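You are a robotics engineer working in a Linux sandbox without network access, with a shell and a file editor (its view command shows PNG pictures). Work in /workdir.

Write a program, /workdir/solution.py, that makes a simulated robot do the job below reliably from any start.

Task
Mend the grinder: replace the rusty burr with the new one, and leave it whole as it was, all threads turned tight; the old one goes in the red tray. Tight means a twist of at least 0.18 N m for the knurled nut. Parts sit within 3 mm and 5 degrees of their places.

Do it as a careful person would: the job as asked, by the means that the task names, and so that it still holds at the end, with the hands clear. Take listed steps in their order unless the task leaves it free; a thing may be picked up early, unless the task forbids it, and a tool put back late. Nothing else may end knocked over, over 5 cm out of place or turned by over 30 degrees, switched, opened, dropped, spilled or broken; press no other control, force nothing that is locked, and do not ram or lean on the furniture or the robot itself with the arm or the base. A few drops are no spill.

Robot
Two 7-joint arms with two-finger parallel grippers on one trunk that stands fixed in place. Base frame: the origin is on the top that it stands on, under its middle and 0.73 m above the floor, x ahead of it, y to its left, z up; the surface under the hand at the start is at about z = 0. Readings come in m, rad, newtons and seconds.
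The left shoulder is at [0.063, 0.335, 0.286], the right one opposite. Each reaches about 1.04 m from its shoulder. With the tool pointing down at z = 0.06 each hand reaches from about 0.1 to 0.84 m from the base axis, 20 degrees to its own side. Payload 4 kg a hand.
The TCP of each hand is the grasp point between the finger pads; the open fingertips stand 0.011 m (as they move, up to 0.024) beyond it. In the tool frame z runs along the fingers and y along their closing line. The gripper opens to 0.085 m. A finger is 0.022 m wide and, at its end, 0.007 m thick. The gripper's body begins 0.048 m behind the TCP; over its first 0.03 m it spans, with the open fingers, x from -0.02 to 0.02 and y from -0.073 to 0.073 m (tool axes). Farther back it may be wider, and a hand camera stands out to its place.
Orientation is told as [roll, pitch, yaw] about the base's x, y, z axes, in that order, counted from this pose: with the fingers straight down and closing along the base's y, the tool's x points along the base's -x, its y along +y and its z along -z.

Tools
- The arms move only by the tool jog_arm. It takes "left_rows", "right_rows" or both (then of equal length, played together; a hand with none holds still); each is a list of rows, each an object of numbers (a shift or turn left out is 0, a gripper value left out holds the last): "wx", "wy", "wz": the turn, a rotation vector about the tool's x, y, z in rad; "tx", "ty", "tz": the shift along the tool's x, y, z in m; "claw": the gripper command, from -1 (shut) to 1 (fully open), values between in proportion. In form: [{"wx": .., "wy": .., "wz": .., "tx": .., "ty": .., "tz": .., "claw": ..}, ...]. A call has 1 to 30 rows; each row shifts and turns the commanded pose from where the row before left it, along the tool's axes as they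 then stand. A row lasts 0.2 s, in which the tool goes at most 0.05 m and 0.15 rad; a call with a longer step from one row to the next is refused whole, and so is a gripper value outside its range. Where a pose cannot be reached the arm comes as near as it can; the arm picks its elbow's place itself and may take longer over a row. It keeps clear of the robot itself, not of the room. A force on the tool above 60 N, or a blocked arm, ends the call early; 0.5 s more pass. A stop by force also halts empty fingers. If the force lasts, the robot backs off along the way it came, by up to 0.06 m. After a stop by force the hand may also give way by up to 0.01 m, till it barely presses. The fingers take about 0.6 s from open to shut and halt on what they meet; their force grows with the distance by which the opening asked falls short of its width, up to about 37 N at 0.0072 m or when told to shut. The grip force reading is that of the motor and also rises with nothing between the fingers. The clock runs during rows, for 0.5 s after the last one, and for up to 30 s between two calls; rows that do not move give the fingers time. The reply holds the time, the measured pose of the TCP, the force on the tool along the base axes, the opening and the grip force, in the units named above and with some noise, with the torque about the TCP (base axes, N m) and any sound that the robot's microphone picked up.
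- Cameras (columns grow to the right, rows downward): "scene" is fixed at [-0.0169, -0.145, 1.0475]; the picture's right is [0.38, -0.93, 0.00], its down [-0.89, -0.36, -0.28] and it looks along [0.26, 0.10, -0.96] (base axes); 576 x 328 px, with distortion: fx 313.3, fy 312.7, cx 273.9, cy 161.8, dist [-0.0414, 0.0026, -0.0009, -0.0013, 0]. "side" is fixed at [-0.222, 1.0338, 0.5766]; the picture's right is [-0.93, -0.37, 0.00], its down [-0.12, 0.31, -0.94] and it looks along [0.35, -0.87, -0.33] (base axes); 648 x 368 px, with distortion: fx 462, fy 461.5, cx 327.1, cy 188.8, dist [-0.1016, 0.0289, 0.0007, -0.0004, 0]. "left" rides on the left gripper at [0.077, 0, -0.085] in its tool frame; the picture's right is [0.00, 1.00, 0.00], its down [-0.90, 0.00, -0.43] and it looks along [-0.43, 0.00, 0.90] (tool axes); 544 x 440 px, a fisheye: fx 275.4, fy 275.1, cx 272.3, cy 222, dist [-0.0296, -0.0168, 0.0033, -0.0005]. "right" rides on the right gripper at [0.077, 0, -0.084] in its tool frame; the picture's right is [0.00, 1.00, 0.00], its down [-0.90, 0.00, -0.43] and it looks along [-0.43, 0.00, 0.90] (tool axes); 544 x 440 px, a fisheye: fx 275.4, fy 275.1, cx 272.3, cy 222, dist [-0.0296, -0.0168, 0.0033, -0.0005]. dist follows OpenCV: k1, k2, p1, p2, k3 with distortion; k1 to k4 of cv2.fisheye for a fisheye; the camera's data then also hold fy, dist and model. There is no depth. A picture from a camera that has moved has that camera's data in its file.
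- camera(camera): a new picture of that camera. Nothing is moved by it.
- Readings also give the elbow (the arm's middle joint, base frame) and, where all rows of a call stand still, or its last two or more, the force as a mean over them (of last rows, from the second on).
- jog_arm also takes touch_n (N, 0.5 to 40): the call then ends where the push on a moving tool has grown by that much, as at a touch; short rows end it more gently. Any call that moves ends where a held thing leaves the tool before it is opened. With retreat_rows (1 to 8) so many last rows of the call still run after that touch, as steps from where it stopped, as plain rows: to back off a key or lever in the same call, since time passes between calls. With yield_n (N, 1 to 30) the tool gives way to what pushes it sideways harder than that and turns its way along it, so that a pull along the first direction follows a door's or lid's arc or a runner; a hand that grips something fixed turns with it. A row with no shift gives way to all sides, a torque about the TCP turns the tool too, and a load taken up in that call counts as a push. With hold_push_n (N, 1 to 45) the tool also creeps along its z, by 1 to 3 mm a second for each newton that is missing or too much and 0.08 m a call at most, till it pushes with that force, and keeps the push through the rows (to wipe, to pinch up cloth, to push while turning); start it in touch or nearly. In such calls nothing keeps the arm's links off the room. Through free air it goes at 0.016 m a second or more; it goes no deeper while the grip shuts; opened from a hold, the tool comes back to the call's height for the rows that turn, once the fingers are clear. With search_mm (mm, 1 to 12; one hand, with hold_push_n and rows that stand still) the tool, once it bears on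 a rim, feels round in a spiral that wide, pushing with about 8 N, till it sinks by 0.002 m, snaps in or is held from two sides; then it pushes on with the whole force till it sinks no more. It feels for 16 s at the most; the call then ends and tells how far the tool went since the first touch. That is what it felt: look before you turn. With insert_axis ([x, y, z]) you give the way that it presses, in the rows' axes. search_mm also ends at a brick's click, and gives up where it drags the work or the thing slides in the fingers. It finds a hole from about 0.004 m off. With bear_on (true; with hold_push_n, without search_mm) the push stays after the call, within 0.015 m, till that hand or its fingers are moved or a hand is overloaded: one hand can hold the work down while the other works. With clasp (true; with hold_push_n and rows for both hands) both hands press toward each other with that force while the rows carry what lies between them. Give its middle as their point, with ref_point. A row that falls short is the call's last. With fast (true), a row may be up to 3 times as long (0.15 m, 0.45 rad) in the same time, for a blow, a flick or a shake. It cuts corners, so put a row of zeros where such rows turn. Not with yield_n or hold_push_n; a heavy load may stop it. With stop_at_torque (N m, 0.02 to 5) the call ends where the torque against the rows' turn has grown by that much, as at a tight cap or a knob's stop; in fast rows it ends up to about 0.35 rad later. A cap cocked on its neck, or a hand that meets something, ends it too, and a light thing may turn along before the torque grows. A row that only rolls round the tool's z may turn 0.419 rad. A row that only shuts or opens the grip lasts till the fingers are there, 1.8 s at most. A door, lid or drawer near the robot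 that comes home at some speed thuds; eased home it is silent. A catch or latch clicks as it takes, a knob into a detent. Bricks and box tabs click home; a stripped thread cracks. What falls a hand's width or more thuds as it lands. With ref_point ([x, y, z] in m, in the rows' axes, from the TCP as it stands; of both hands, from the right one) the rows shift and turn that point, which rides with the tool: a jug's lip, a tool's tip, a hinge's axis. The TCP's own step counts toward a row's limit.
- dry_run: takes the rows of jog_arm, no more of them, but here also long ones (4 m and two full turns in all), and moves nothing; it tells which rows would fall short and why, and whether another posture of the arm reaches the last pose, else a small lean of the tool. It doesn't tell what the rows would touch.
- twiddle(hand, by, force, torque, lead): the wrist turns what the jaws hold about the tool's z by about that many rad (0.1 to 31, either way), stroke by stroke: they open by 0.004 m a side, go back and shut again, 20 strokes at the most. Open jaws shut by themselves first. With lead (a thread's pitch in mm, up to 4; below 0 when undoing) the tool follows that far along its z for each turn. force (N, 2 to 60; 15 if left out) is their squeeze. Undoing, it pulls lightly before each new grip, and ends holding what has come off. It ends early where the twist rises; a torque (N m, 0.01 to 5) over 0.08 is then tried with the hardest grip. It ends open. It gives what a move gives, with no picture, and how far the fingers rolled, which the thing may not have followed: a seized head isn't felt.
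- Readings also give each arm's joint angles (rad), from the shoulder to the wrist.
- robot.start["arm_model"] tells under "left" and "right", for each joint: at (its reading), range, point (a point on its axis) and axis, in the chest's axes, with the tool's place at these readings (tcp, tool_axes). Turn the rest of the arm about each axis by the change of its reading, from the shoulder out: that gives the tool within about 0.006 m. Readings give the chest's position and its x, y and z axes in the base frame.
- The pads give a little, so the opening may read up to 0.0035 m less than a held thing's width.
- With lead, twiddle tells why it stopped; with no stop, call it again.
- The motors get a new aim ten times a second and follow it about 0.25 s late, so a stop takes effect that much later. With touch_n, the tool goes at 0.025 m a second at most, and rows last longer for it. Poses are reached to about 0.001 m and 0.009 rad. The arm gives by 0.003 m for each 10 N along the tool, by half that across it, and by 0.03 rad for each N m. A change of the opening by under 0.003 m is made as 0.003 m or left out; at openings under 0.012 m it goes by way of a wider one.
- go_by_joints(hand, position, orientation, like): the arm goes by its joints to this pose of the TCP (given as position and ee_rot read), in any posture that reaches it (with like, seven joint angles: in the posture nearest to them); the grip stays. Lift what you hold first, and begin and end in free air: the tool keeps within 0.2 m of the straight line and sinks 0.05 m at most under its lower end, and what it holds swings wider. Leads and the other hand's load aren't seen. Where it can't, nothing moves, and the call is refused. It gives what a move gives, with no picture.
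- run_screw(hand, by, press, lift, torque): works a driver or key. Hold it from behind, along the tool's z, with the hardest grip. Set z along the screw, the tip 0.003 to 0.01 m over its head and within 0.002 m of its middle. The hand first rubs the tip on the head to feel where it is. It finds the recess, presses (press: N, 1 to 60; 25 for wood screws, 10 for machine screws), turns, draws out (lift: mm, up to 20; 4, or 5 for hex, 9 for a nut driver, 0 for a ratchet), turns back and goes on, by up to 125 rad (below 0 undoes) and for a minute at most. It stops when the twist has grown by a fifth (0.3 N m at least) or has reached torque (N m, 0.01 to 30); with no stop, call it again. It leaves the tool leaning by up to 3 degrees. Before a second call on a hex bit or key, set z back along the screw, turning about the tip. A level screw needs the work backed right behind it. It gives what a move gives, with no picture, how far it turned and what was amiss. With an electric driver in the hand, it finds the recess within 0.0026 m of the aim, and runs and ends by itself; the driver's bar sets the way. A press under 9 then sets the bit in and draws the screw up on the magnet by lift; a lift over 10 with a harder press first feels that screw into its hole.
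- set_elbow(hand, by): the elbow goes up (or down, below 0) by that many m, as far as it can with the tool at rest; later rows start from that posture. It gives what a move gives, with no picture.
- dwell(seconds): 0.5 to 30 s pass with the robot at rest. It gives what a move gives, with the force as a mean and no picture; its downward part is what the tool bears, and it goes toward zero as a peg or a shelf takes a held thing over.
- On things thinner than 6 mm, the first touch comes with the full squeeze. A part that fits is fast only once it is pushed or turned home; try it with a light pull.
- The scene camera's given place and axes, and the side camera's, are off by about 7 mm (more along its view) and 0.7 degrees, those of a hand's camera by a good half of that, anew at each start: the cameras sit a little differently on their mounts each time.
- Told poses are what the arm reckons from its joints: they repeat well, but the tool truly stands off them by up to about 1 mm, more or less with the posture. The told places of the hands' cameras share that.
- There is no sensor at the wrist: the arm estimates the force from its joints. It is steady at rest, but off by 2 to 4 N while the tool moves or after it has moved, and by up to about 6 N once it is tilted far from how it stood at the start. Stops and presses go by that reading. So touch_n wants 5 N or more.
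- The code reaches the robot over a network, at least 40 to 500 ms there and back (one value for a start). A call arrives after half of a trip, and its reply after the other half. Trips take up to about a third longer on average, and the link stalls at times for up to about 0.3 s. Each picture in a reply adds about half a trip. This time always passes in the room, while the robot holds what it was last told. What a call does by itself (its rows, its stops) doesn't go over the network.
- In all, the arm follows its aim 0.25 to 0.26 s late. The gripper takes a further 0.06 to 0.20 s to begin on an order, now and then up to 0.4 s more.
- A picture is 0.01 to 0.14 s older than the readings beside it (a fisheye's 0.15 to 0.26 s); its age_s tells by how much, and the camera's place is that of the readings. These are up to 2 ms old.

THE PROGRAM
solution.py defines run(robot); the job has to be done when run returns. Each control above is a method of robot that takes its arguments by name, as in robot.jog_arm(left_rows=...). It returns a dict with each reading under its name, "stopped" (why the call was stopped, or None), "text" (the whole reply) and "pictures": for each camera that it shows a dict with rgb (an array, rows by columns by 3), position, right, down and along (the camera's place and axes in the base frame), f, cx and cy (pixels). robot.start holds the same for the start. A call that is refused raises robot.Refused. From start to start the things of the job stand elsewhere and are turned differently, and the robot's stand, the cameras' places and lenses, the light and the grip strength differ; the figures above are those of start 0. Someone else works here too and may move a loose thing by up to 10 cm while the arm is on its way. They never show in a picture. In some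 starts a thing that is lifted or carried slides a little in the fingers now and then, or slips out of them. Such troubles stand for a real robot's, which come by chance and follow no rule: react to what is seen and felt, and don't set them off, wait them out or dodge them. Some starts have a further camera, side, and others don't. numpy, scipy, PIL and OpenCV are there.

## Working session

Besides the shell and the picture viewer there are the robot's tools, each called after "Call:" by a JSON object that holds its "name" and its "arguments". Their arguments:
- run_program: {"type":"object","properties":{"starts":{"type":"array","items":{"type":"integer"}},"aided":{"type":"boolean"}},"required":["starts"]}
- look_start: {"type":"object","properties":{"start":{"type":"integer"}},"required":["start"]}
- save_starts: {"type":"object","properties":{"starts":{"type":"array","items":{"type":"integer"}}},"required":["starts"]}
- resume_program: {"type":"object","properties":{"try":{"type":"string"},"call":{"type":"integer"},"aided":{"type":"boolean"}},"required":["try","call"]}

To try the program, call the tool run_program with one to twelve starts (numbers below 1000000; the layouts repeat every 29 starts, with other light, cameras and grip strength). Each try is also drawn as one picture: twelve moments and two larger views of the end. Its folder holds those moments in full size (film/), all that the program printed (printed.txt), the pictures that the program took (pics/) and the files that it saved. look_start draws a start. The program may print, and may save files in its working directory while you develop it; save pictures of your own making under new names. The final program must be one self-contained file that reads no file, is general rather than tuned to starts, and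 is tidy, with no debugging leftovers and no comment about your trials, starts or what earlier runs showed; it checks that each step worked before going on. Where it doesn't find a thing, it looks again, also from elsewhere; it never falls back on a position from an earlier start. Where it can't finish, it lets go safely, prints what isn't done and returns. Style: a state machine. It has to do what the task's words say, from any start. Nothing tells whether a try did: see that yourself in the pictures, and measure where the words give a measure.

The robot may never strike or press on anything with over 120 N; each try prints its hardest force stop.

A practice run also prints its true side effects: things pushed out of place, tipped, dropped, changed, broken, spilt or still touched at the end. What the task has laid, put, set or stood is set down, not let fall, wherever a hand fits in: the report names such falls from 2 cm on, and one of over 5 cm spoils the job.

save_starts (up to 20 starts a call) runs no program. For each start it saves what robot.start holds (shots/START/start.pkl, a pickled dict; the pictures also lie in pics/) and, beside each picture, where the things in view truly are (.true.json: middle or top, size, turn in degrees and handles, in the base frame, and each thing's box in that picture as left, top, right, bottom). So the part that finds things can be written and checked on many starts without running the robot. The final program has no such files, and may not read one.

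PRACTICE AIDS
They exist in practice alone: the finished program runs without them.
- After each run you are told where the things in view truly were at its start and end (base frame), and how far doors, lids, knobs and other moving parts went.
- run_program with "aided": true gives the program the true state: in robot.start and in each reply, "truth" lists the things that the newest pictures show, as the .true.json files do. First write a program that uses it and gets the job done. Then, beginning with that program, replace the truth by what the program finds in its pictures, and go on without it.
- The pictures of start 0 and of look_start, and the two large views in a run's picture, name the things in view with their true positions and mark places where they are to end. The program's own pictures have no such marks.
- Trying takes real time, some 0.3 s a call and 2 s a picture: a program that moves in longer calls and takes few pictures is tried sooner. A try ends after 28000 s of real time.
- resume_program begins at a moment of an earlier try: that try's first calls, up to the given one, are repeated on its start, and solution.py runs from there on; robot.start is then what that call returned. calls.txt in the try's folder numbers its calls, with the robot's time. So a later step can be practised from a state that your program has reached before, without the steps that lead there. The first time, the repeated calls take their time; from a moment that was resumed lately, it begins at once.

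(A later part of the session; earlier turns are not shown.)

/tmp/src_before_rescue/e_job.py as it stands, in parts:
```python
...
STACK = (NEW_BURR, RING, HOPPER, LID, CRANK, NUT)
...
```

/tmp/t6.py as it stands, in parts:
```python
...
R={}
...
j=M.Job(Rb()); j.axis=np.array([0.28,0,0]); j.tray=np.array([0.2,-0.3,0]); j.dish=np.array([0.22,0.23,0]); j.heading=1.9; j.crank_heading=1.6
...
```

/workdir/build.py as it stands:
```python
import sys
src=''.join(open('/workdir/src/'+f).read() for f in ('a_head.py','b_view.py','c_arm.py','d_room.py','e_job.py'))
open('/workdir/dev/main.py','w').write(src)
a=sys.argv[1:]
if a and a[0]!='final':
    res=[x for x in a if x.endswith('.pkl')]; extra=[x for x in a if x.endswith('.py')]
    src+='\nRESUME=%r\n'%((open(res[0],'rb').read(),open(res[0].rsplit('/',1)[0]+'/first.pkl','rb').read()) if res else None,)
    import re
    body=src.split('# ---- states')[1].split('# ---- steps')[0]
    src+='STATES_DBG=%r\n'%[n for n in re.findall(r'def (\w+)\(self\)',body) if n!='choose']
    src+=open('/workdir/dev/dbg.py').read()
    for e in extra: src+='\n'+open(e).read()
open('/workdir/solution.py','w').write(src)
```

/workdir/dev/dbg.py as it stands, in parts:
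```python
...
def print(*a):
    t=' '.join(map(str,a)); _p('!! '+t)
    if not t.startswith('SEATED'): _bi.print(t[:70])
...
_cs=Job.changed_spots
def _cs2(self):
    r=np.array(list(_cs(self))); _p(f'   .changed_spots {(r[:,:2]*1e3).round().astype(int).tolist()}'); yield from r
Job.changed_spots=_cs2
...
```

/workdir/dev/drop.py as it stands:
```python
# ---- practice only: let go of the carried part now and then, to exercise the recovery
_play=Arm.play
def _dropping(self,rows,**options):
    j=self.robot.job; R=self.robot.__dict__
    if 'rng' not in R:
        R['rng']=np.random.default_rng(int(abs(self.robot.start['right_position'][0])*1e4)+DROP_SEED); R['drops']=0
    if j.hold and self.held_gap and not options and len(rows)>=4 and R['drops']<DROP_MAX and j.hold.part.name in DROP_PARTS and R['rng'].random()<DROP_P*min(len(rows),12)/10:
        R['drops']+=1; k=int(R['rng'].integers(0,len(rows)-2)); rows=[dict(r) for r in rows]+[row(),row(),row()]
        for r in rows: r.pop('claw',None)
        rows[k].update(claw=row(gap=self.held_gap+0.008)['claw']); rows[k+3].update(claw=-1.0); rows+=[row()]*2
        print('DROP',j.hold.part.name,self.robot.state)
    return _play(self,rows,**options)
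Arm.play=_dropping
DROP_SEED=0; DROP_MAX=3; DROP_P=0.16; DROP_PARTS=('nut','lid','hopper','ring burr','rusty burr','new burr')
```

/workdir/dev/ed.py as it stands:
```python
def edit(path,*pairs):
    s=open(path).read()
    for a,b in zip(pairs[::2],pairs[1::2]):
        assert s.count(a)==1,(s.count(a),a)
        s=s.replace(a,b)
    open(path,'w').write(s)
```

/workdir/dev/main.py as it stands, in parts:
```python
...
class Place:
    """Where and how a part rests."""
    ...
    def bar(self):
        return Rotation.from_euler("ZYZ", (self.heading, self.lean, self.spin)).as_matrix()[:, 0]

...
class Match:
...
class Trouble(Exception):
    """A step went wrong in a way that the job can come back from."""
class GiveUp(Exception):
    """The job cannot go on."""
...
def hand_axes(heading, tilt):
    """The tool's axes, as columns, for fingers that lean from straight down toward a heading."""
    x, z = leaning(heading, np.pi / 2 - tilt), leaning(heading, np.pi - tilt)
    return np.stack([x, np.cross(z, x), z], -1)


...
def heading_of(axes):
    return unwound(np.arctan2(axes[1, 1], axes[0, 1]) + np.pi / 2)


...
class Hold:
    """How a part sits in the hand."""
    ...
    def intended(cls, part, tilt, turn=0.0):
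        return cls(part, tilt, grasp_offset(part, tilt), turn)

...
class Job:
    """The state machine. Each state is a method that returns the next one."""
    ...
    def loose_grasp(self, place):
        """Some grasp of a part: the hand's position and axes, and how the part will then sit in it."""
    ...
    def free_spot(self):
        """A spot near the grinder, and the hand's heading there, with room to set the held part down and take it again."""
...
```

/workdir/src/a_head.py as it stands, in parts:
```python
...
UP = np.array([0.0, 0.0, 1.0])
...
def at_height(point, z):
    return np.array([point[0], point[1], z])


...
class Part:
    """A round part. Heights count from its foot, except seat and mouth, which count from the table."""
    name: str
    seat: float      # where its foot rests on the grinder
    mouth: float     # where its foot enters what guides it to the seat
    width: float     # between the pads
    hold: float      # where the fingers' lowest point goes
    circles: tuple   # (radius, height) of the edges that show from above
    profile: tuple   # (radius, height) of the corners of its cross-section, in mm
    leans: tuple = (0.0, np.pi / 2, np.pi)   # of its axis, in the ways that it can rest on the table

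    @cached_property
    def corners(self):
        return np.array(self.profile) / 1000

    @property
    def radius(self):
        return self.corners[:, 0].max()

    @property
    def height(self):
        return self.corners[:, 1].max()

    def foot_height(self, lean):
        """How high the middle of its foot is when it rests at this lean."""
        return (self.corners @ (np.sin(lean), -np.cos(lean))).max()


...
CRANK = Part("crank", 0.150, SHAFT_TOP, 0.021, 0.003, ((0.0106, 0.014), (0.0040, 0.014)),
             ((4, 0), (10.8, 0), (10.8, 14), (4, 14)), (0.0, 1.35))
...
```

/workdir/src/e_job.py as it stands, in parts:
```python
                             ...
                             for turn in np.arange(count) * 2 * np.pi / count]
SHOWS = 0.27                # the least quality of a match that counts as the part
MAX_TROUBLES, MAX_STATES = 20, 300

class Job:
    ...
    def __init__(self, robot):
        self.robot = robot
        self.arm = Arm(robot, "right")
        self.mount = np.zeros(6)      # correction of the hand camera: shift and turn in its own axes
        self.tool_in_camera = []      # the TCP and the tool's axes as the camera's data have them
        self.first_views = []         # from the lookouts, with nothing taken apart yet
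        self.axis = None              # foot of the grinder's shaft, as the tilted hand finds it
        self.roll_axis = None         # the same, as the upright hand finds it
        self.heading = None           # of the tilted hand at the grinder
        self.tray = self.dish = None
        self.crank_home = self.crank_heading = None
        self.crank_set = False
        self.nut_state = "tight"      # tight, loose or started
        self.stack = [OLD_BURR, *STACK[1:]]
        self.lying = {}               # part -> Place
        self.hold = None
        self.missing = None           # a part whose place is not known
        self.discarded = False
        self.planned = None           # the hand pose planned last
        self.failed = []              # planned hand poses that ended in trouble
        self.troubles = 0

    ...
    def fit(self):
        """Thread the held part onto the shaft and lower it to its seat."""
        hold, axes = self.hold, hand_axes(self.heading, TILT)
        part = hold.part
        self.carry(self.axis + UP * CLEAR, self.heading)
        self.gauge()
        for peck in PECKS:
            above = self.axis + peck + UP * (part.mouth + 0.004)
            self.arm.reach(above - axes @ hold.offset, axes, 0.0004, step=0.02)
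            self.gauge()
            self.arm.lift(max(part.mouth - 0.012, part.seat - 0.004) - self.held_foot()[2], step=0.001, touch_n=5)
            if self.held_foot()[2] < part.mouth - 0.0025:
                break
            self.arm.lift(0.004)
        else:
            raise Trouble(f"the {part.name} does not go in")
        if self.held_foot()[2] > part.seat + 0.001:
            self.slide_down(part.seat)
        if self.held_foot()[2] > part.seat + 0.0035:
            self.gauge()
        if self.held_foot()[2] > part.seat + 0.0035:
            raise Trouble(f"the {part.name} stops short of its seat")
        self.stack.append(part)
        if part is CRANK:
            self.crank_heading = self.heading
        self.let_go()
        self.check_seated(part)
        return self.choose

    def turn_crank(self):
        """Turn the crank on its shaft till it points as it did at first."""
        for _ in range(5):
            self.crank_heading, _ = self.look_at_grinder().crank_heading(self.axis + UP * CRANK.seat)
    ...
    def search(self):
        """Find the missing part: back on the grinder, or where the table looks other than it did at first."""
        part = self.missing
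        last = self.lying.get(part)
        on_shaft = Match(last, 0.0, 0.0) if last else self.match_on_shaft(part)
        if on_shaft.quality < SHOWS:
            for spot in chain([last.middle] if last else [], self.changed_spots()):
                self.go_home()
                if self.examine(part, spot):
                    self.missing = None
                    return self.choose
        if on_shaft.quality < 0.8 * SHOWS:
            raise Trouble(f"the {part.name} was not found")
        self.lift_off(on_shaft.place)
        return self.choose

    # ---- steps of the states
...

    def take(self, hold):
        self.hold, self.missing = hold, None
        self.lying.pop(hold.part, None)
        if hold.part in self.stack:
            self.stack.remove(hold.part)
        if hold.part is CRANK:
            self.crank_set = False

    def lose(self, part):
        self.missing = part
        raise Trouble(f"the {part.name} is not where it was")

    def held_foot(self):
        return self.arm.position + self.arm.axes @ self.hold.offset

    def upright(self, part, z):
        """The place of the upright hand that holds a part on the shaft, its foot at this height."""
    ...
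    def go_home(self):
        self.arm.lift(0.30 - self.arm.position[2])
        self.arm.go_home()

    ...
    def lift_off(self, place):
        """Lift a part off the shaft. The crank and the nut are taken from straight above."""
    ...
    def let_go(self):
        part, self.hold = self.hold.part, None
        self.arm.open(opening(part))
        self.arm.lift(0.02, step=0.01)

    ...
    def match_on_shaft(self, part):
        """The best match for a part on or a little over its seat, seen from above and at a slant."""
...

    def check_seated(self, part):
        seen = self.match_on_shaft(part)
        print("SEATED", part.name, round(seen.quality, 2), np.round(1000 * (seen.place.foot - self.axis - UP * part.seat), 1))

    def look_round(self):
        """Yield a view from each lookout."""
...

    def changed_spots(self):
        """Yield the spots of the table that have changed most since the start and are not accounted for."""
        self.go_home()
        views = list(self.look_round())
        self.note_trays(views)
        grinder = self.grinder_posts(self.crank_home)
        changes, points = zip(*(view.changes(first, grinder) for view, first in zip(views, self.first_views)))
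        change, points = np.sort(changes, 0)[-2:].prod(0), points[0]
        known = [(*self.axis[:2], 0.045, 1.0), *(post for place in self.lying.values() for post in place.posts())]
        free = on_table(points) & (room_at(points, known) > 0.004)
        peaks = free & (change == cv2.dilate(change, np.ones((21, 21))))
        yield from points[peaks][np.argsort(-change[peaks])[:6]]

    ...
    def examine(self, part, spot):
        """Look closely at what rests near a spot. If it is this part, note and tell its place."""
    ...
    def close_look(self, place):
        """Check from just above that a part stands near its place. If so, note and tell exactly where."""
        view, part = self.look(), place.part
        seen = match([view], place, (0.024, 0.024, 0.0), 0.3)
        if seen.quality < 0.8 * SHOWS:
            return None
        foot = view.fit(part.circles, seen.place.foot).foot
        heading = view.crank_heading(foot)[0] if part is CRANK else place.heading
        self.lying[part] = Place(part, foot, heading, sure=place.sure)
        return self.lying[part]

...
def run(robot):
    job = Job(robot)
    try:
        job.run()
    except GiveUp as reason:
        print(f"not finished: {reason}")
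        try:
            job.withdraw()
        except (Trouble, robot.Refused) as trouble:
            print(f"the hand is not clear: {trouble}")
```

```bash
cd /workdir && python - <<'E'
import sys; sys.path.insert(0,'dev')
from ed import edit
edit('src/a_head.py',
"""    def foot_height(self, lean):""","""    @property
    def shows(self):
        \"\"\"The least quality of a match that counts as the part, where it is expected.\"\"\"
        return 0.31 if self.radius > 0.02 else 0.23

    def foot_height(self, lean):""")
edit('src/e_job.py',
"""SHOWS = 0.27                # the least quality of a match that counts as the part
MAX_TROUBLES, MAX_STATES = 20, 300""","""SHOWS = 0.27                # the least quality of a match that counts as a part that may rest anyhow
MAX_TROUBLES, MAX_SEARCHES, MAX_STATES = 25, 4, 300""",
"""        self.missing = None           # a part whose place is not known
""","""        self.missing = None           # a part whose place is not known
        self.searches = 0             # for that part
""",
"""        part = self.missing
        last = self.lying.get(part)
        on_shaft = Match(last, 0.0, 0.0) if last else self.match_on_shaft(part)
        if on_shaft.quality < SHOWS:
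            for spot in chain([last.middle] if last else [], self.changed_spots()):
                self.go_home()
                if self.examine(part, spot):
                    self.missing = None
                    return self.choose
        if on_shaft.quality < 0.8 * SHOWS:
            raise Trouble(f"the {part.name} was not found")
        self.lift_off(on_shaft.place)
        return self.choose
""","""        part, last = self.missing, self.lying.get(self.missing)
        self.searches += 1
        if self.searches > MAX_SEARCHES:
            raise GiveUp(f"the {part.name} cannot be found")
        on_shaft = None if last else self.match_on_shaft(part)
        if last or on_shaft.quality < part.shows or self.searches > 1:
            for spot in chain([last.middle] if last else [], self.changed_spots(4 * self.searches)):
                self.go_home()
                if self.examine(part, spot):
                    self.missing, self.searches = None, 0
                    return self.choose
        if last:
            raise Trouble(f"the {part.name} was not found")
        foot = on_shaft.place.foot if on_shaft.quality > part.shows else self.axis
        self.lift_off(replace(on_shaft.place, foot=at_height(foot, max(foot[2], part.seat))))
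        return self.choose
""",
"""        self.hold, self.missing = hold, None
""","""        self.hold, self.missing, self.searches = hold, None, 0
""",
"""        self.stack.append(part)
        if part is CRANK:
            self.crank_heading = self.heading
        self.let_go()
        self.check_seated(part)
""","""        self.let_go()
        if self.match_on_shaft(part).quality < 0.85 * part.shows:
            self.lose(part)
        self.stack.append(part)
        if part is CRANK:
            self.crank_heading = self.heading
""",
"""    def check_seated(self, part):
        seen = self.match_on_shaft(part)
        print("SEATED", part.name, round(seen.quality, 2), np.round(1000 * (seen.place.foot - self.axis - UP * part.seat), 1))

""","",
"def changed_spots(self):","def changed_spots(self, count):","[:6]]","[:count]]",
"""        if seen.quality < 0.8 * SHOWS:
            return None
        foot""","""        if seen.quality < 0.9 * part.shows:
            return None
        foot""")
edit('dev/dbg.py',"def _cs2(self):","def _cs2(self,n):","_cs(self)))","_cs(self,n)))")
E
grep -n "def fit" -A32 src/e_job.py | tail -12; grep -n "def let_go" -A5 src/e_job.py
```

```text
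213-            raise Trouble(f"the {part.name} stops short of its seat")
214-        self.let_go()
215-        if self.match_on_shaft(part).quality < 0.85 * part.shows:
216-            self.lose(part)
217-        self.stack.append(part)
218-        if part is CRANK:
219-            self.crank_heading = self.heading
220-        return self.choose
221-
222-    def turn_crank(self):
223-        """Turn the crank on its shaft till it points as it did at first."""
224-        for _ in range(5):
427:    def let_go(self):
428-        part, self.hold = self.hold.part, None
429-        self.arm.open(opening(part))
430-        self.arm.lift(0.02, step=0.01)
431-
432-    def comes_up(self):
```

```bash
cd /workdir && python - <<'E'
import sys; sys.path.insert(0,'dev')
from ed import edit
edit('src/e_job.py',
"""        self.let_go()
        if self.match_on_shaft(part).quality < 0.85 * part.shows:
            self.lose(part)
        self.stack.append(part)
""","""        self.missing = part
        self.let_go()
        if self.match_on_shaft(part).quality < 0.85 * part.shows:
            raise Trouble(f"the {part.name} does not show on its seat")
        self.missing = None
        self.stack.append(part)
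""",
"""    def take(self, hold):""","""    def undone(self):
        \"\"\"What is left of the job, in words.\"\"\"
        steps = [] if self.discarded else ["put the rusty burr in the red tray"]
        steps += [f"fit the {part.name}" for part in STACK if part not in self.stack or not self.discarded]
        return ", ".join([*steps, "tighten and check the nut"])

    def take(self, hold):""",
"""        print(f"not finished: {reason}")""","""        print(f"not finished, as {reason}; left to do: {job.undone()}")""")
edit('dev/drop.py',"R['rng'].random()<DROP_P*","R['rng'].random()<(2.5 if j.hold.part is CRANK and not R['drops'] else 1)*DROP_P*","DROP_PARTS=('nut',","DROP_PARTS=('crank','nut',")
E
python build.py dbg dev/drop.py; sed -n 1,200p /tmp/t6.py | head -40
```

```text
import sys,time; sys.path.insert(0,'/workdir/dev')
from ld import *; import main as M
from scipy.spatial.transform import Rotation
parts={p.name:p for p in (M.OLD_BURR,*M.STACK)}
TN={'rusty burr':'rusty burr','new burr':'new burr','ring burr':'ring burr','brass hopper':'hopper','hopper lid':'lid','grinder crank':'crank','knurled nut':'nut'}
R={}
for run in ('011_start1','011_start3','011_start4','011_start6','011_start7','011_start9'):
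    fs=sorted(glob.glob(f'runs/{run}/v*.pkl'))
    for f,g in zip(fs,fs[1:]):
        P,r,t,st=pickle.load(open(f,'rb')); st2=pickle.load(open(g,'rb'))[3]
        if st['state']=='pick_up' and not st['held'] and st2['held']:
            v=load(f,M)[0]; p=parts[st2['held']]; pos=np.array(r['right_position']); A=Rotation.from_euler('xyz',r['right_ee_rot']).as_matrix()@np.diag([-1,1,-1])
            foot=pos+A@M.grasp_offset(p,M.TILT)-M.UP*(0.065-p.hold)
            m=M.match([v],p,foot+M.UP*p.height/2,(0.024,0.024,0)); s=v.fit(p.circles,m.place.foot)
            o=M.match([v],p,foot+M.UP*p.height/2+A[:,0]*[1,1,0]*0.11,(0.024,0.024,0))
            R.setdefault(p.name,[]).append(f'{m.quality:.2f}/{o.quality:.2f} d{1e3*M.apart(s.foot,m.place.foot):.1f} s{s.support:.2f}')
for k in R: print(k,' | '.join(R[k]))
# planning speed
class Rb:
    start={'right_position':[0.3,0,0.25],'right_ee_rot':[0,0,-1.2],'right_joint angles':[0,0,0,0,0,0,1.0]}
    def dry_run(s,**k): return {'text':'every row is in reach'}
j=M.Job(Rb()); j.axis=np.array([0.28,0,0]); j.tray=np.array([0.2,-0.3,0]); j.dish=np.array([0.22,0.23,0]); j.heading=1.9; j.crank_heading=1.6
for hold in (M.Hold.intended(M.NUT,0.0),M.Hold.intended(M.CRANK,0.0,np.pi),M.Hold.intended(M.HOPPER,M.TILT)):
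    j.hold=hold; t=time.time(); print(j.free_spot(),time.time()-t)
j.hold=None
for p,lean,h in ((M.HOPPER,np.pi/2,0.3),(M.HOPPER,np.pi,0),(M.NEW_BURR,1.85,4.2),(M.CRANK,0,4.5),(M.RING,0,0)):
    pl=M.Place(p,np.array([0.088,-0.126,p.foot_height(lean)]),h,lean); j.lying={p:pl}; r=j.loose_grasp(pl); print(p.name,r[0].round(3),np.degrees([M.heading_of(r[1]),*r[2:]]).round())
```

```bash
cd /workdir && cat > /tmp/t9.py <<'E'
import sys,time; sys.path.insert(0,'/workdir/dev')
import main as M, numpy as np
class Rb:
    start={'right_position':[0.3,0,0.25],'right_ee_rot':[0,0,-1.2],'right_joint angles':[0,0,0,0,0,0,1.0]}
    def dry_run(s,**k): return {'text':'every row is in reach'}
j=M.Job(Rb()); j.axis=np.array([0.28,0,0]); j.tray=np.array([0.2,-0.3,0]); j.dish=np.array([0.255,0.25,0]); j.heading=1.9; j.crank_heading=1.6; j.stack=j.stack[:4]
for hold in (M.Hold.intended(M.NUT,0.0),M.Hold.intended(M.CRANK,0.0,np.pi),M.Hold.intended(M.HOPPER,M.TILT)):
    j.hold=hold; t=time.time(); print(j.free_spot(),round(time.time()-t,1))
for p,xy,lean,h,sp in ((M.HOPPER,(.088,-.126),np.pi/2,0.3,0),(M.HOPPER,(.088,-.126),np.pi,0,0),(M.NEW_BURR,(.2,-.126),1.85,4.2,0),(M.CRANK,(.2,-.126),0,4.5,0),(M.RING,(.088,-.126),0,0,0),
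        (M.CRANK,(0.0,0.25),1.35,1.03,-1.51),(M.CRANK,(0.2,-0.12),1.35,1.03,-1.51),(M.CRANK,(0.2,-0.12),1.35,4.03,1.51)):
    j.hold=None
    pl=M.Place(p,np.array([*xy,p.foot_height(lean)]),h,lean,sp); j.lying={p:pl}; pos,ax,hold=j.loose_grasp(pl)
    j.take(hold); spot,hd=j.free_spot(); A=M.hand_axes(hd,hold.tilt); 
    axis=A@ax.T@pl.axis; bar=A@ax.T@pl.bar
    print(p.name,pos.round(3),np.degrees([M.heading_of(ax),np.arcsin(ax[2,0]),hold.tilt,hold.turn,hold.lean]).round(),'->',spot,round(np.degrees(hd)),'axis',axis.round(2),'bar',round(np.degrees(np.arctan2(bar[1],bar[0]))), 'tcp z',round((p.foot_height(hold.lean)-(A@hold.offset)[2])*1e3))
print(j.undone())
E
python /tmp/t9.py
```

```text
(array([ 0.25, -0.12,  0.  ]), np.float64(2.0943951023931953)) 0.1
(array([ 0.23, -0.12,  0.  ]), np.float64(-0.8726646259971648)) 0.1
(array([ 0.29, -0.14,  0.  ]), np.float64(1.9198621771937625)) 0.1
hopper [ 0.129 -0.113  0.031] [ 17. -22.  68.   0.   0.] -> [ 0.31 -0.14  0.  ] 100 axis [0. 0. 1.] bar 100 tcp z 43
hopper [ 0.096 -0.125  0.025] [ 10. -22.  68.   0.  90.] -> [ 0.33 -0.18  0.  ] 90 axis [0. 1. 0.] bar 180 tcp z 34
new burr [ 0.189 -0.145  0.029] [241.  20.  20.   0. 106.] -> [0.17 0.1  0.  ] 110 axis [-0.33  0.9  -0.28] bar -70 tcp z 29
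crank [ 0.202 -0.118  0.03 ] [-102.   20.   20.    0.    0.] -> [ 0.25 -0.14  0.  ] 130 axis [ 0. -0.  1.] bar 130 tcp z 30
ring burr [ 0.102 -0.129  0.033] [170.  42.  42.   0.   0.] -> [ 0.27 -0.14  0.  ] 110 axis [ 0. -0.  1.] bar -60 tcp z 33
crank [0.075 0.229 0.029] [239. -22. -22. 180.  77.] -> [0.15 0.06 0.  ] -20 axis [-0.92  0.33  0.22] bar 71 tcp z 29
crank [ 0.28  -0.132  0.027] [59. -5. 68.  0.  4.] -> [ 0.21 -0.14  0.  ] -100 axis [-0.01 -0.07  1.  ] bar 173 tcp z 36
crank [ 0.245 -0.183  0.029] [ 51. -22. -22. 180.  77.] -> [ 0.35 -0.12  0.  ] -50 axis [-0.63  0.75  0.22] bar -141 tcp z 29
put the rusty burr in the red tray, fit the new burr, fit the ring burr, fit the hopper, fit the lid, fit the crank, fit the nut, tighten and check the nut
```

Call:
{"name": "run_program", "arguments": {"starts": [6,14,15,17,19,20], "aided": true}}

```text
start 6: the program ran to its end; ended at 1629 s after 872 calls; force stops 0; side effects: none; picture: runs/016_start6/film.png
truly, at the start (base frame, m): iron spice grinder middle [0.279, 0.005, 0.089], turned 92.0 degrees; new burr middle [0.255, 0.25, 0.019], turned -78.0 degrees; ring burr middle [0.279, 0.005, 0.082], turned 92.0 degrees; brass hopper middle [0.279, 0.005, 0.112], turned 92.0 degrees; hopper lid middle [0.279, 0.005, 0.14], turned 92.0 degrees; grinder crank middle [0.278, 0.043, 0.17], turned 92.0 degrees; knurled nut middle [0.279, 0.005, 0.172], turned 92.0 degrees; scrap top [0.248, -0.276, 0.004], turned -113.0 degrees; grinder leaflet middle [0.603, -0.03, 0.303], turned -89.0 degrees; red tray middle [0.248, -0.276, 0.011], turned -113.0 degrees; coffee mill drawer middle [0.64, 0.243, 0.214], slid to -0.0 (shut 0.0, open 0.07); coffee mill crank middle [0.698, 0.27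, 0.358], turned to -0.0 degrees (shut 0.0, open 360.0); coffee mill middle [0.64, 0.27, 0.253], turned 0.0 degrees
truly, at the end (base frame, m): iron spice grinder middle [0.28, 0.005, 0.089], turned 92.0 degrees; new burr middle [0.255, 0.25, 0.019], turned -78.0 degrees; ring burr middle [0.281, 0.005, 0.082], turned 92.0 degrees; brass hopper middle [0.281, 0.005, 0.112], turned 93.0 degrees; hopper lid middle [0.28, 0.005, 0.141], turned 93.0 degrees; grinder crank middle [0.25, 0.059, 0.015], turned 28.0 degrees; knurled nut middle [0.25, -0.118, 0.008], turned -86.0 degrees; scrap top [0.248, -0.276, 0.004], turned -113.0 degrees; grinder leaflet middle [0.603, -0.03, 0.303], turned -89.0 degrees; red tray middle [0.248, -0.276, 0.011], turned -113.0 degrees; blue spares dish middle [0.255, 0.25, 0.006], turned -78.0 degrees; coffee mill drawer middle [0.64, 0.243, 0.214], slid to -0.0 (shut 0.0, open 0.07)
truly, parts that move: coffee mill drawer slides from 0 (shut) to 70 (open) mm: -0 at the start, -0 to -0 on the way, -0 at the end; coffee mill crank turns from 0 (shut) to 360 (open) degrees: -0 at the start, -0 to -0 on the way, -0 at the end; pepper mill crank turns from 0 (shut) to 360 (open) degrees: 0 at the start, 0 to 0 on the way, 0 at the end
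DROP crank take_off
take_off: the part left the fingers
DROP crank put_aside
put_aside: the part left the fingers
search: the fingers shut to 8 mm, not 21 mm
search: the fingers shut to 8 mm, not 21 mm
search: the fingers shut to 8 mm, not 21 mm
search: the fingers shut to 8 mm, not 21 mm
not finished, as the crank cannot be found; left to do: put the rusty

start 14: the program ran to its end; ended at 3524 s after 2932 calls; force stops 0; side effects: sg nut on the floor; sg burr old was dropped, not set down; sg burr was dropped, not set down; sg hopper was dropped, not set down; picture: runs/016_start14/film.png
truly, at the start (base frame, m): iron spice grinder middle [0.226, 0.006, 0.089], turned 88.0 degrees; new burr middle [0.209, 0.229, 0.019], turned -95.0 degrees; ring burr middle [0.226, 0.006, 0.082], turned 88.0 degrees; brass hopper middle [0.226, 0.006, 0.112], turned 88.0 degrees; hopper lid middle [0.226, 0.006, 0.14], turned 88.0 degrees; grinder crank middle [0.227, 0.044, 0.17], turned 88.0 degrees; knurled nut middle [0.226, 0.006, 0.172], turned 88.0 degrees; scrap top [0.201, -0.305, 0.004], turned -123.0 degrees; grinder leaflet middle [0.557, -0.025, 0.303], turned -90.0 degrees; coffee mill crank middle [0.648, 0.27, 0.358], turned to -0.0 degrees (shut 0.0, open 360.0); coffee mill drawer middle [0.59, 0.243, 0.214], slid to -0.0 (shut 0.0, open 0.07); coffee mill middle [0.59, 0.27, 0.253], turned 0.0 degrees; red tray middle [0.201, -0.305, 0.011], turned -123.0 degrees
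truly, at the end (base frame, m): iron spice grinder middle [0.226, 0.005, 0.089], turned 89.0 degrees; new burr middle [0.225, 0.006, 0.085], turned -176.0 degrees; ring burr middle [0.225, 0.006, 0.082], turned 89.0 degrees; brass hopper middle [0.226, 0.005, 0.112], turned -127.0 degrees; hopper lid middle [0.226, 0.005, 0.141], turned 63.0 degrees; grinder crank middle [0.227, 0.044, 0.168], turned 88.0 degrees; knurled nut middle [0.108, -0.736, -0.722], turned -147.0 degrees; rusty burr middle [0.208, -0.301, 0.016], turned -178.0 degrees; scrap top [0.201, -0.305, 0.004], turned -123.0 degrees; grinder leaflet middle [0.557, -0.025, 0.303], turned -90.0 degrees; coffee mill drawer middle [0.59, 0.243, 0.214], slid to -0.0 (shut 0.0, open 0.07); red tray middle [0.201, -0.305, 0.011], turned -123.0 degrees; coffee mill middle [0.59, 0.27, 0.253], turned 0.0 degrees; blue spares dish middle [0.209, 0.229, 0.006], turned -95.0 degrees
truly, parts that move: coffee mill crank turns from 0 (shut) to 360 (open) degrees: -0 at the start, -0 to -0 on the way, -0 at the end; coffee mill drawer slides from 0 (shut) to 70 (open) mm: -0 at the start, -0 to -0 on the way, -0 at the end; pepper mill crank turns from 0 (shut) to 360 (open) degrees: 0 at the start, 0 to 0 on the way, 0 at the end
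put_aside: the part left the fingers
DROP hopper put_aside
put_aside: the part left the fingers
discard: the part left the fingers
pick_up: the rusty burr is not where it was
DROP new burr fit
fit: the part left the fingers
rearrange: the fingers shut to 0 mm, not 12 mm
rearrange: the hand cannot get at the new burr
put_aside: the part left the fingers
search: the fingers shut to 8 mm, not 26 mm
search: the fingers shut to 8 mm, not 26 mm
pick_up: the nut is not where it was
search: the nut was not found
rearrange: the fingers shut to 0 mm, not 12 mm
pick_up: the nut is not where it was
pick_up: the nut is not where it was
pick_up: the nut is not where it was
search: the nut was not found
pick_up: the nut is not where it was
search: the nut was not found
pick_up: the nut is not where it was
search: the nut was not found
search: the nut was not found
search: the nut was not found
pick_up: the nut is not where it was
pick_up: the nut is not where it was
search: the nut was not found
not finished, as too many setbacks; left to do: fit the nut, tighten a

start 15: the program ran to its end; ended at 1284 s after 1064 calls; force stops 0; side effects: sg burr old was dropped, not set down; picture: runs/016_start15/film.png
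truly, at the start (base frame, m): iron spice grinder middle [0.316, 0.051, 0.089], turned 127.0 degrees; new burr middle [0.224, 0.245, 0.019], turned -82.0 degrees; ring burr middle [0.316, 0.051, 0.082], turned 127.0 degrees; brass hopper middle [0.316, 0.051, 0.112], turned 127.0 degrees; hopper lid middle [0.316, 0.051, 0.14], turned 127.0 degrees; grinder crank middle [0.294, 0.081, 0.17], turned 127.0 degrees; knurled nut middle [0.316, 0.051, 0.172], turned 127.0 degrees; scrap top [0.199, -0.273, 0.004], turned -61.0 degrees; grinder leaflet middle [0.557, -0.025, 0.303], turned -90.0 degrees; coffee mill drawer middle [0.59, 0.243, 0.214], slid to -0.0 (shut 0.0, open 0.07); coffee mill crank middle [0.648, 0.27, 0.358], turned to -0.0 degrees (shut 0.0, open 360.0); coffee mill middle [0.59, 0.27, 0.253], turned 0.0 degrees; blue spares dish middle [0.224, 0.245, 0.006], turned -82.0 degrees; pepper mill crank middle [0.585, 0.51, 0.314], turned to 0.0 degrees (shut 0.0, open 360.0); red tray middle [0.199, -0.273, 0.011], turned -61.0 degrees; pepper mill middle [0.55, 0.51, 0.23], turned 0.0 degrees
truly, at the end (base frame, m): iron spice grinder middle [0.317, 0.051, 0.089], turned 127.0 degrees; new burr middle [0.224, 0.245, 0.019], turned -82.0 degrees; ring burr middle [0.17, -0.12, 0.012], turned 158.0 degrees; brass hopper middle [0.311, -0.159, 0.025], turned 128.0 degrees; hopper lid middle [0.17, 0.12, 0.01], turned 128.0 degrees; grinder crank middle [0.185, -0.011, 0.02], turned 131.0 degrees; knurled nut middle [0.27, -0.079, 0.008], turned -56.0 degrees; rusty burr middle [0.28, -0.234, 0.012], turned -172.0 degrees; scrap top [0.199, -0.273, 0.004], turned -61.0 degrees; grinder leaflet middle [0.557, -0.025, 0.303], turned -90.0 degrees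; coffee mill drawer middle [0.59, 0.243, 0.214], slid to -0.0 (shut 0.0, open 0.07); red tray middle [0.199, -0.273, 0.011], turned -61.0 degrees; coffee mill middle [0.59, 0.27, 0.253], turned 0.0 degrees; blue spares dish middle [0.224, 0.245, 0.006], turned -82.0 degrees
truly, parts that move: coffee mill drawer slides from 0 (shut) to 70 (open) mm: -0 at the start, -0 to -0 on the way, -0 at the end; coffee mill crank turns from 0 (shut) to 360 (open) degrees: -0 at the start, -0 to -0 on the way, -0 at the end; pepper mill crank turns from 0 (shut) to 360 (open) degrees: 0 at the start, 0 to 0 on the way, 0 at the end
DROP rusty burr take_off
take_off: the part left the fingers
DROP rusty burr discard
discard: the part left the fingers
search: the fingers shut to 8 mm, not 15 mm
search: the fingers shut to 8 mm, not 15 mm
search: the fingers shut to 8 mm, not 15 mm
search: the fingers shut to 8 mm, not 15 mm
not finished, as the rusty burr cannot be found; left to do: put the r

start 17: the program ran to its end; ended at 627 s after 492 calls; force stops 0; side effects: sg hopper on the floor; picture: runs/016_start17/film.png
truly, at the start (base frame, m): iron spice grinder middle [0.247, 0.116, 0.089], turned 90.0 degrees; new burr middle [0.203, 0.246, 0.019], turned -88.0 degrees; ring burr middle [0.247, 0.116, 0.082], turned 90.0 degrees; brass hopper middle [0.247, 0.116, 0.112], turned 90.0 degrees; hopper lid middle [0.247, 0.116, 0.14], turned 90.0 degrees; grinder crank middle [0.247, 0.154, 0.17], turned 90.0 degrees; knurled nut middle [0.247, 0.116, 0.172], turned 90.0 degrees; scrap top [0.203, -0.282, 0.004], turned -70.0 degrees; grinder leaflet middle [0.557, -0.025, 0.303], turned -90.0 degrees; coffee mill drawer middle [0.59, 0.243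, 0.214], slid to -0.0 (shut 0.0, open 0.07); coffee mill middle [0.59, 0.27, 0.253], turned 0.0 degrees; coffee mill crank middle [0.648, 0.27, 0.358], turned to -0.0 degrees (shut 0.0, open 360.0); blue spares dish middle [0.203, 0.246, 0.006], turned -88.0 degrees; pepper mill crank middle [0.585, 0.51, 0.314], turned to 0.0 degrees (shut 0.0, open 360.0); pepper mill middle [0.55, 0.51, 0.23], turned 0.0 degrees
truly, at the end (base frame, m): iron spice grinder middle [0.247, 0.116, 0.089], turned 90.0 degrees; new burr middle [0.203, 0.246, 0.019], turned -88.0 degrees; ring burr middle [0.246, 0.116, 0.082], turned 90.0 degrees; brass hopper middle [0.838, -0.479, -0.703], turned 111.0 degrees; hopper lid middle [0.311, -0.001, 0.01], turned 91.0 degrees; grinder crank middle [0.166, 0.009, 0.02], turned 130.0 degrees; knurled nut middle [0.181, 0.025, 0.008], turned -22.0 degrees; rusty burr middle [0.246, 0.116, 0.085], turned 90.0 degrees; scrap top [0.203, -0.282, 0.004], turned -70.0 degrees; grinder leaflet middle [0.557, -0.025, 0.303], turned -90.0 degrees; coffee mill drawer middle [0.59, 0.243, 0.214], slid to -0.0 (shut 0.0, open 0.07); red tray middle [0.203, -0.282, 0.011], turned -70.0 degrees; coffee mill middle [0.59, 0.27, 0.253], turned 0.0 degrees; blue spares dish middle [0.203, 0.246, 0.006], turned -88.0 degrees
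truly, parts that move: coffee mill drawer slides from 0 (shut) to 70 (open) mm: -0 at the start, -0 to -0 on the way, -0 at the end; coffee mill crank turns from 0 (shut) to 360 (open) degrees: -0 at the start, -0 to -0 on the way, -0 at the end; pepper mill crank turns from 0 (shut) to 360 (open) degrees: 0 at the start, 0 to 0 on the way, 0 at the end
ked (arm near 
recover: stopped in row 1 (right hand): the arm was blocked (arm near 
recover: stopped in row 1 (right hand): the arm was blocked (arm near 
recover: stopped in row 1 (right hand): the arm was blocked (arm near 
recover: stopped in row 1 (right hand): the arm was blocked (arm near 
recover: stopped in row 1 (right hand): the arm was blocked (arm near 
recover: stopped in row 1 (right hand): the arm was blocked (arm near 
recover: stopped in row 1 (right hand): the arm was blocked (arm near 
recover: stopped in row 1 (right hand): the arm was blocked (arm near 
recover: stopped in row 1 (right hand): the arm was blocked (arm near 
recover: stopped in row 1 (right hand): the arm was blocked (arm near 
recover: stopped in row 1 (right hand): the arm was blocked (arm near 
recover: stopped in row 1 (right hand): the arm was blocked (arm near 
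recover: stopped in row 1 (right hand): the arm was blocked (arm near 
recover: stopped in row 1 (right hand): the arm was blocked (arm near 
recover: stopped in row 1 (right hand): the arm was blocked (arm near 
recover: stopped in row 1 (right hand): the arm was blocked (arm near 
recover: stopped in row 1 (right hand): the arm was blocked (arm near 
recover: stopped in row 1 (right hand): the arm was blocked (arm near 
recover: stopped in row 1 (right hand): the arm was blocked (arm near 
recover: stopped in row 1 (right hand): the arm was blocked (arm near 
recover: stopped in row 1 (right hand): the arm was blocked (arm near 
recover: stopped in row 1 (right hand): the arm was blocked (arm near 
recover: stopped in row 1 (right hand): the arm was blocked (arm near 
recover: stopped in row 1 (right hand): the arm was blocked (arm near 
recover: stopped in row 1 (right hand): the arm was blocked (arm near 
recover: stopped in row 1 (right hand): the arm was blocked (arm near 
recover: stopped in row 1 (right hand): the arm was blocked (arm near 
recover: stopped in row 1 (right hand): the arm was blocked (arm near 
recover: stopped in row 1 (right hand): the arm was blocked (arm near 
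recover: stopped in row 1 (right hand): the arm was blocked (arm near 
recover: stopped in row 1 (right hand): the arm was blocked (arm near 
recover: stopped in row 1 (right hand): the arm was blocked (arm near 
recover: stopped in row 1 (right hand): the arm was blocked (arm near 
recover: stopped in row 1 (right hand): the arm was blocked (arm near 
not finished, as too many setbacks; left to do: put the rusty burr in

start 19: the program ran to its end; ended at 904 s after 599 calls; force stops 0; side effects: none; picture: runs/016_start19/film.png
truly, at the start (base frame, m): iron spice grinder middle [0.277, 0.051, 0.089], turned 68.0 degrees; new burr middle [0.219, 0.224, 0.019], turned -109.0 degrees; ring burr middle [0.277, 0.051, 0.082], turned 68.0 degrees; brass hopper middle [0.277, 0.051, 0.112], turned 68.0 degrees; hopper lid middle [0.277, 0.051, 0.14], turned 68.0 degrees; grinder crank middle [0.291, 0.086, 0.17], turned 68.0 degrees; knurled nut middle [0.277, 0.051, 0.172], turned 68.0 degrees; scrap top [0.191, -0.272, 0.004], turned -88.0 degrees; grinder leaflet middle [0.557, -0.025, 0.303], turned -90.0 degrees; coffee mill crank middle [0.648, 0.27, 0.358], turned to -0.0 degrees (shut 0.0, open 360.0); coffee mill drawer middle [0.59, 0.243, 0.214], slid to -0.0 (shut 0.0, open 0.07); coffee mill middle [0.59, 0.27, 0.253], turned 0.0 degrees; pepper mill crank middle [0.585, 0.51, 0.314], turned to 0.0 degrees (shut 0.0, open 360.0); red tray middle [0.191, -0.272, 0.011], turned -88.0 degrees; blue spares dish middle [0.219, 0.224, 0.006], turned -109.0 degrees
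truly, at the end (base frame, m): iron spice grinder middle [0.277, 0.051, 0.089], turned 68.0 degrees; new burr middle [0.278, 0.051, 0.085], turned -139.0 degrees; ring burr middle [0.278, 0.05, 0.082], turned 69.0 degrees; brass hopper middle [0.278, 0.05, 0.112], turned 69.0 degrees; hopper lid middle [0.278, 0.051, 0.14], turned 89.0 degrees; grinder crank middle [0.29, 0.086, 0.17], turned 70.0 degrees; knurled nut middle [0.277, 0.051, 0.172], turned 176.0 degrees; rusty burr middle [0.186, -0.272, 0.019], turned 109.0 degrees; scrap top [0.191, -0.272, 0.004], turned -88.0 degrees; grinder leaflet middle [0.557, -0.025, 0.303], turned -90.0 degrees; blue spares dish middle [0.219, 0.224, 0.006], turned -109.0 degrees; coffee mill drawer middle [0.59, 0.243, 0.214], slid to -0.0 (shut 0.0, open 0.07); coffee mill middle [0.59, 0.27, 0.253], turned 0.0 degrees; coffee mill crank middle [0.648, 0.27, 0.358], turned to -0.0 degrees (shut 0.0, open 360.0)
truly, parts that move: coffee mill crank turns from 0 (shut) to 360 (open) degrees: -0 at the start, -0 to -0 on the way, -0 at the end; coffee mill drawer slides from 0 (shut) to 70 (open) mm: -0 at the start, -0 to -0 on the way, -0 at the end; pepper mill crank turns from 0 (shut) to 360 (open) degrees: 0 at the start, 0 to 0 on the way, 0 at the end
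DROP lid fit
fit: the part left the fingers
DROP lid put_aside
put_aside: the part left the fingers
DROP lid put_aside
put_aside: the part left the fingers
done

start 20: the program ran to its end; ended at 2077 s after 1959 calls; force stops 0; side effects: none; picture: runs/016_start20/film.png
truly, at the start (base frame, m): iron spice grinder middle [0.284, 0.1, 0.089], turned 118.0 degrees; new burr middle [0.215, 0.26, 0.019], turned -96.0 degrees; ring burr middle [0.284, 0.1, 0.082], turned 118.0 degrees; brass hopper middle [0.284, 0.1, 0.112], turned 118.0 degrees; hopper lid middle [0.284, 0.1, 0.14], turned 118.0 degrees; grinder crank middle [0.266, 0.134, 0.17], turned 118.0 degrees; knurled nut middle [0.284, 0.1, 0.172], turned 118.0 degrees; scrap top [0.209, -0.259, 0.004], turned -100.0 degrees; grinder leaflet middle [0.557, -0.025, 0.303], turned -90.0 degrees; coffee mill crank middle [0.648, 0.27, 0.358], turned to -0.0 degrees (shut 0.0, open 360.0); coffee mill drawer middle [0.59, 0.243, 0.214], slid to -0.0 (shut 0.0, open 0.07); coffee mill middle [0.59, 0.27, 0.253], turned 0.0 degrees; red tray middle [0.209, -0.259, 0.011], turned -100.0 degrees; pepper mill crank middle [0.585, 0.51, 0.314], turned to 0.0 degrees (shut 0.0, open 360.0); pepper mill middle [0.55, 0.51, 0.23], turned 0.0 degrees
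truly, at the end (base frame, m): iron spice grinder middle [0.284, 0.1, 0.089], turned 118.0 degrees; new burr middle [0.284, 0.1, 0.085], turned -65.0 degrees; ring burr middle [0.281, 0.228, 0.018], turned 9.0 degrees; brass hopper middle [0.19, -0.079, 0.025], turned 139.0 degrees; hopper lid middle [0.311, -0.079, 0.01], turned 119.0 degrees; grinder crank middle [0.145, 0.051, 0.02], turned 130.0 degrees; knurled nut middle [0.25, -0.019, 0.008], turned -62.0 degrees; rusty burr middle [0.206, -0.261, 0.019], turned 157.0 degrees; scrap top [0.209, -0.259, 0.004], turned -100.0 degrees; grinder leaflet middle [0.557, -0.025, 0.303], turned -90.0 degrees; red tray middle [0.209, -0.259, 0.011], turned -100.0 degrees; coffee mill drawer middle [0.59, 0.243, 0.214], slid to -0.0 (shut 0.0, open 0.07); coffee mill middle [0.59, 0.27, 0.253], turned 0.0 degrees; blue spares dish middle [0.214, 0.26, 0.006], turned -96.0 degrees
truly, parts that move: coffee mill crank turns from 0 (shut) to 360 (open) degrees: -0 at the start, -0 to -0 on the way, -0 at the end; coffee mill drawer slides from 0 (shut) to 70 (open) mm: -0 at the start, -0 to -0 on the way, -0 at the end; pepper mill crank turns from 0 (shut) to 360 (open) degrees: 0 at the start, 0 to 0 on the way, 0 at the end
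DROP hopper take_off
DROP ring burr put_aside
put_aside: the part left the fingers
search: the fingers shut to 17 mm, not 45 mm
pick_up: the ring burr is not where it was
search: the ring burr was not found
search: the ring burr was not found
pick_up: the ring burr is not where it was
pick_up: the ring burr is not where it was
search: the ring burr was not found
search: the ring burr was not found
search: the ring burr was not found
search: the ring burr was not found
not finished, as the ring burr cannot be found; left to do: fit the ri
```

```bash
cd /workdir && f=runs/016_start17/log.txt; grep -n "^==\|^!!\|changed_spots" $f | cut -c1-150 | sed -n '9,26p'; n=$(grep -n "blocked" $f | head -1 | cut -d: -f1); sed -n "$((n-8)),$((n+7))p" $f | cut -c1-330
```

```text
104:   .changed_spots [[238,34],[-62,448],[-94,418],[-54,418]]
117:== take_off held=None top=crank call 105
126:== put_aside held=crank top=lid call 113
136:== take_off held=None top=lid call 121
151:== put_aside held=lid top=hopper call 134
163:== take_off held=None top=hopper call 143
175:== put_aside held=hopper top=ring burr call 153
177:!! DROP hopper put_aside
179:!! put_aside: the part left the fingers
180:== recover held=hopper top=ring burr call 155
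184:== search held=None top=ring burr call 158
200:   .changed_spots [[184,6],[280,194],[278,266],[262,364]]
258:!! search: the fingers shut to 8 mm,not 53 mm
259:== recover held=None top=ring burr call 233
263:== search held=None top=ring burr call 236
280:   .changed_spots [[280,194],[280,268],[260,372],[270,326],[92,-432],[160,366],[152,306],[154,414]]
381:== take_off held=None top=ring burr call 347
388:!! take_off: the arm does not get to its pose
  #349 511s 15  [108.1,-393.8,226.2] h100 t42 F[1,-3,0] g67.6 q[-2.1,0.4,-1.0,2.7] >>right hand out of reach,approached as far as the arm can: row 1 (row 1: the arm would meet the robots body; short by 0.023 m and 0.0 rad)
  #350 511s 11  [108.1,-393.8,226.2] h100 t42 F[0,-3,0] g67.6 q[-2.1,0.4,-1.0,2.7] >>right hand out of reach,approached as far as the arm can: row 1 (row 1: the arm would meet the robots body; short by 0.037 m and 0.017 rad)
  #351 512s 11  [108.1,-393.8,226.2] h100 t42 F[1,-3,0] g67.6 q[-2.1,0.4,-1.0,2.7] >>right hand out of reach,approached as far as the arm can: row 1 (row 1: the arm would meet the robots body; short by 0.037 m and 0.017 rad)
  #352 513s 11  [108.1,-393.8,226.2] h100 t42 F[1,-3,0] g67.6 q[-2.1,0.4,-1.0,2.7] >>right hand out of reach,approached as far as the arm can: row 1 (row 1: the arm would meet the robots body; short by 0.037 m and 0.017 rad)
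  #353 514s 11  [108.1,-393.8,226.2] h100 t42 F[1,-3,0] g67.6 q[-2.1,0.4,-1.0,2.7] >>right hand out of reach,approached as far as the arm can: row 1 (row 1: the arm would meet the robots body; short by 0.037 m and 0.017 rad)
!! take_off: the arm does not get to its pose
== recover held=None top=ring burr call 353
  #354 514s 1  [108.1,-393.8,226.2] h100 t42 F[1,-3,0] g67.6 q[-2.1,0.4,-1.0,2.7]
  #355 516s 3  [107.8,-393.7,226.0] h100 t42 F[1,0,0] g67.3 q[-1.8,0.3,-0.7,2.9] STOP:stops so far: 1 | stopped in row 1 (right hand): the arm was blocked (arm near the robots body); the commanded pose is now the measured one
!! recover: stopped in row 1 (right hand): the arm was blocked (arm near the robots body); the commanded pose is now the measured one
== recover held=None top=ring burr call 355
  #356 517s 1  [107.9,-393.8,226.1] h100 t42 F[1,0,0] g67.3 q[-1.8,0.3,-0.7,2.9] >>stops so far: 1
  #357 519s 3  [107.4,-393.1,229.3] h100 t42 F[1,2,1] g67.3 q[-1.6,0.2,-0.4,3.0] STOP:stops so far: 2 | stopped in row 2 (right hand): the arm was blocked (arm near the robots body); the commanded pose is now the measured one
!! recover: stopped in row 2 (right hand): the arm was blocked (arm near the robots body); the commanded pose is now the measured one
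== recover held=None top=ring burr call 357
  #358 519s 1  [107.5,-393.3,229.3] h100 t42 F[1,2,1] g67.3 q[-1.7,0.2,-0.4,3.0] >>stops so far: 2
```

```bash
cd /workdir && for s in 6 15; do echo "--- $s"; f=runs/016_start$s/log.txt; n=$(grep -n "DROP" $f | tail -1 | cut -d: -f1); tail -n +$n $f | grep "^!!\|^   \.\(rest\|match\|close\|changed\|loose\|share\)\| v[0-9]* [a-z]" | cut -c1-170 | head -16; done
```

```text
--- 6
!! DROP crank put_aside
!! put_aside: the part left the fingers
  #104 v015 grinder crank[0.25,0.059,0.015] y28.0 t69;
   .match_on_shaft crank [313.6,-4.4,160.2] h-2 l0 s0.0 q0.07 e-34
   .changed_spots [[212,48],[284,86],[202,214],[286,254]]
   .resting crank [248.6,70.6,9.8] h-62 l77 s1.5 q0.24 e40
   .resting crank [240.4,79.4,9.8] h124 l77 s1.5 q0.26 e45
   .resting crank [216.2,228.2,9.8] h13 l77 s-1.5 q0.28 e51
   .share 0.00
   .share 0.00
   .resting crank [260.0,203.4,13.8] h-77 l77 s-1.5 q0.29 e57
   .share 0.00
   .share 0.00
!! search: the fingers shut to 8 mm,not 21 mm
   .match_on_shaft crank [312.9,-4.1,160.4] h-3 l0 s0.0 q0.08 e-31
   .changed_spots [[212,48],[288,86],[112,-436],[202,214],[286,248],[-26,-400],[42,-436],[318,242]]
--- 15
!! DROP rusty burr discard
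!! discard: the part left the fingers
  #189 v028 rusty burr[0.28,-0.234,0.012] y-172.0 t110;
   .match_on_shaft rusty burr [307.2,54.9,100.4] h0 l0 s0.0 q0.18 e7
   .changed_spots [[280,-222],[244,-154],[390,160],[388,112]]
   .resting rusty burr [280.0,-234.0,11.7] h264 l106 s0.0 q0.25 e24
   .resting rusty burr [240.8,-188.2,11.7] h25 l106 s0.0 q0.20 e11
   .resting rusty burr [369.0,138.4,11.7] h11 l106 s0.0 q0.15 e-0
   .resting rusty burr [414.4,83.6,11.7] h186 l106 s0.0 q0.17 e6
!! search: the fingers shut to 8 mm,not 15 mm
   .match_on_shaft rusty burr [309.8,44.0,80.4] h0 l0 s0.0 q0.18 e8
   .changed_spots [[280,-222],[246,-148],[388,162],[396,122],[382,-330],[150,-60],[226,-252],[356,272]]
   .resting rusty burr [280.0,-234.0,11.7] h264 l106 s0.0 q0.25 e26
   .resting rusty burr [213.2,-114.2,11.7] h19 l106 s0.0 q0.18 e8
   .resting rusty burr [412.0,193.4,11.7] h-95 l106 s0.0 q0.21 e11
   .resting rusty burr [362.6,109.8,11.7] h55 l106 s0.0 q0.17 e5
```

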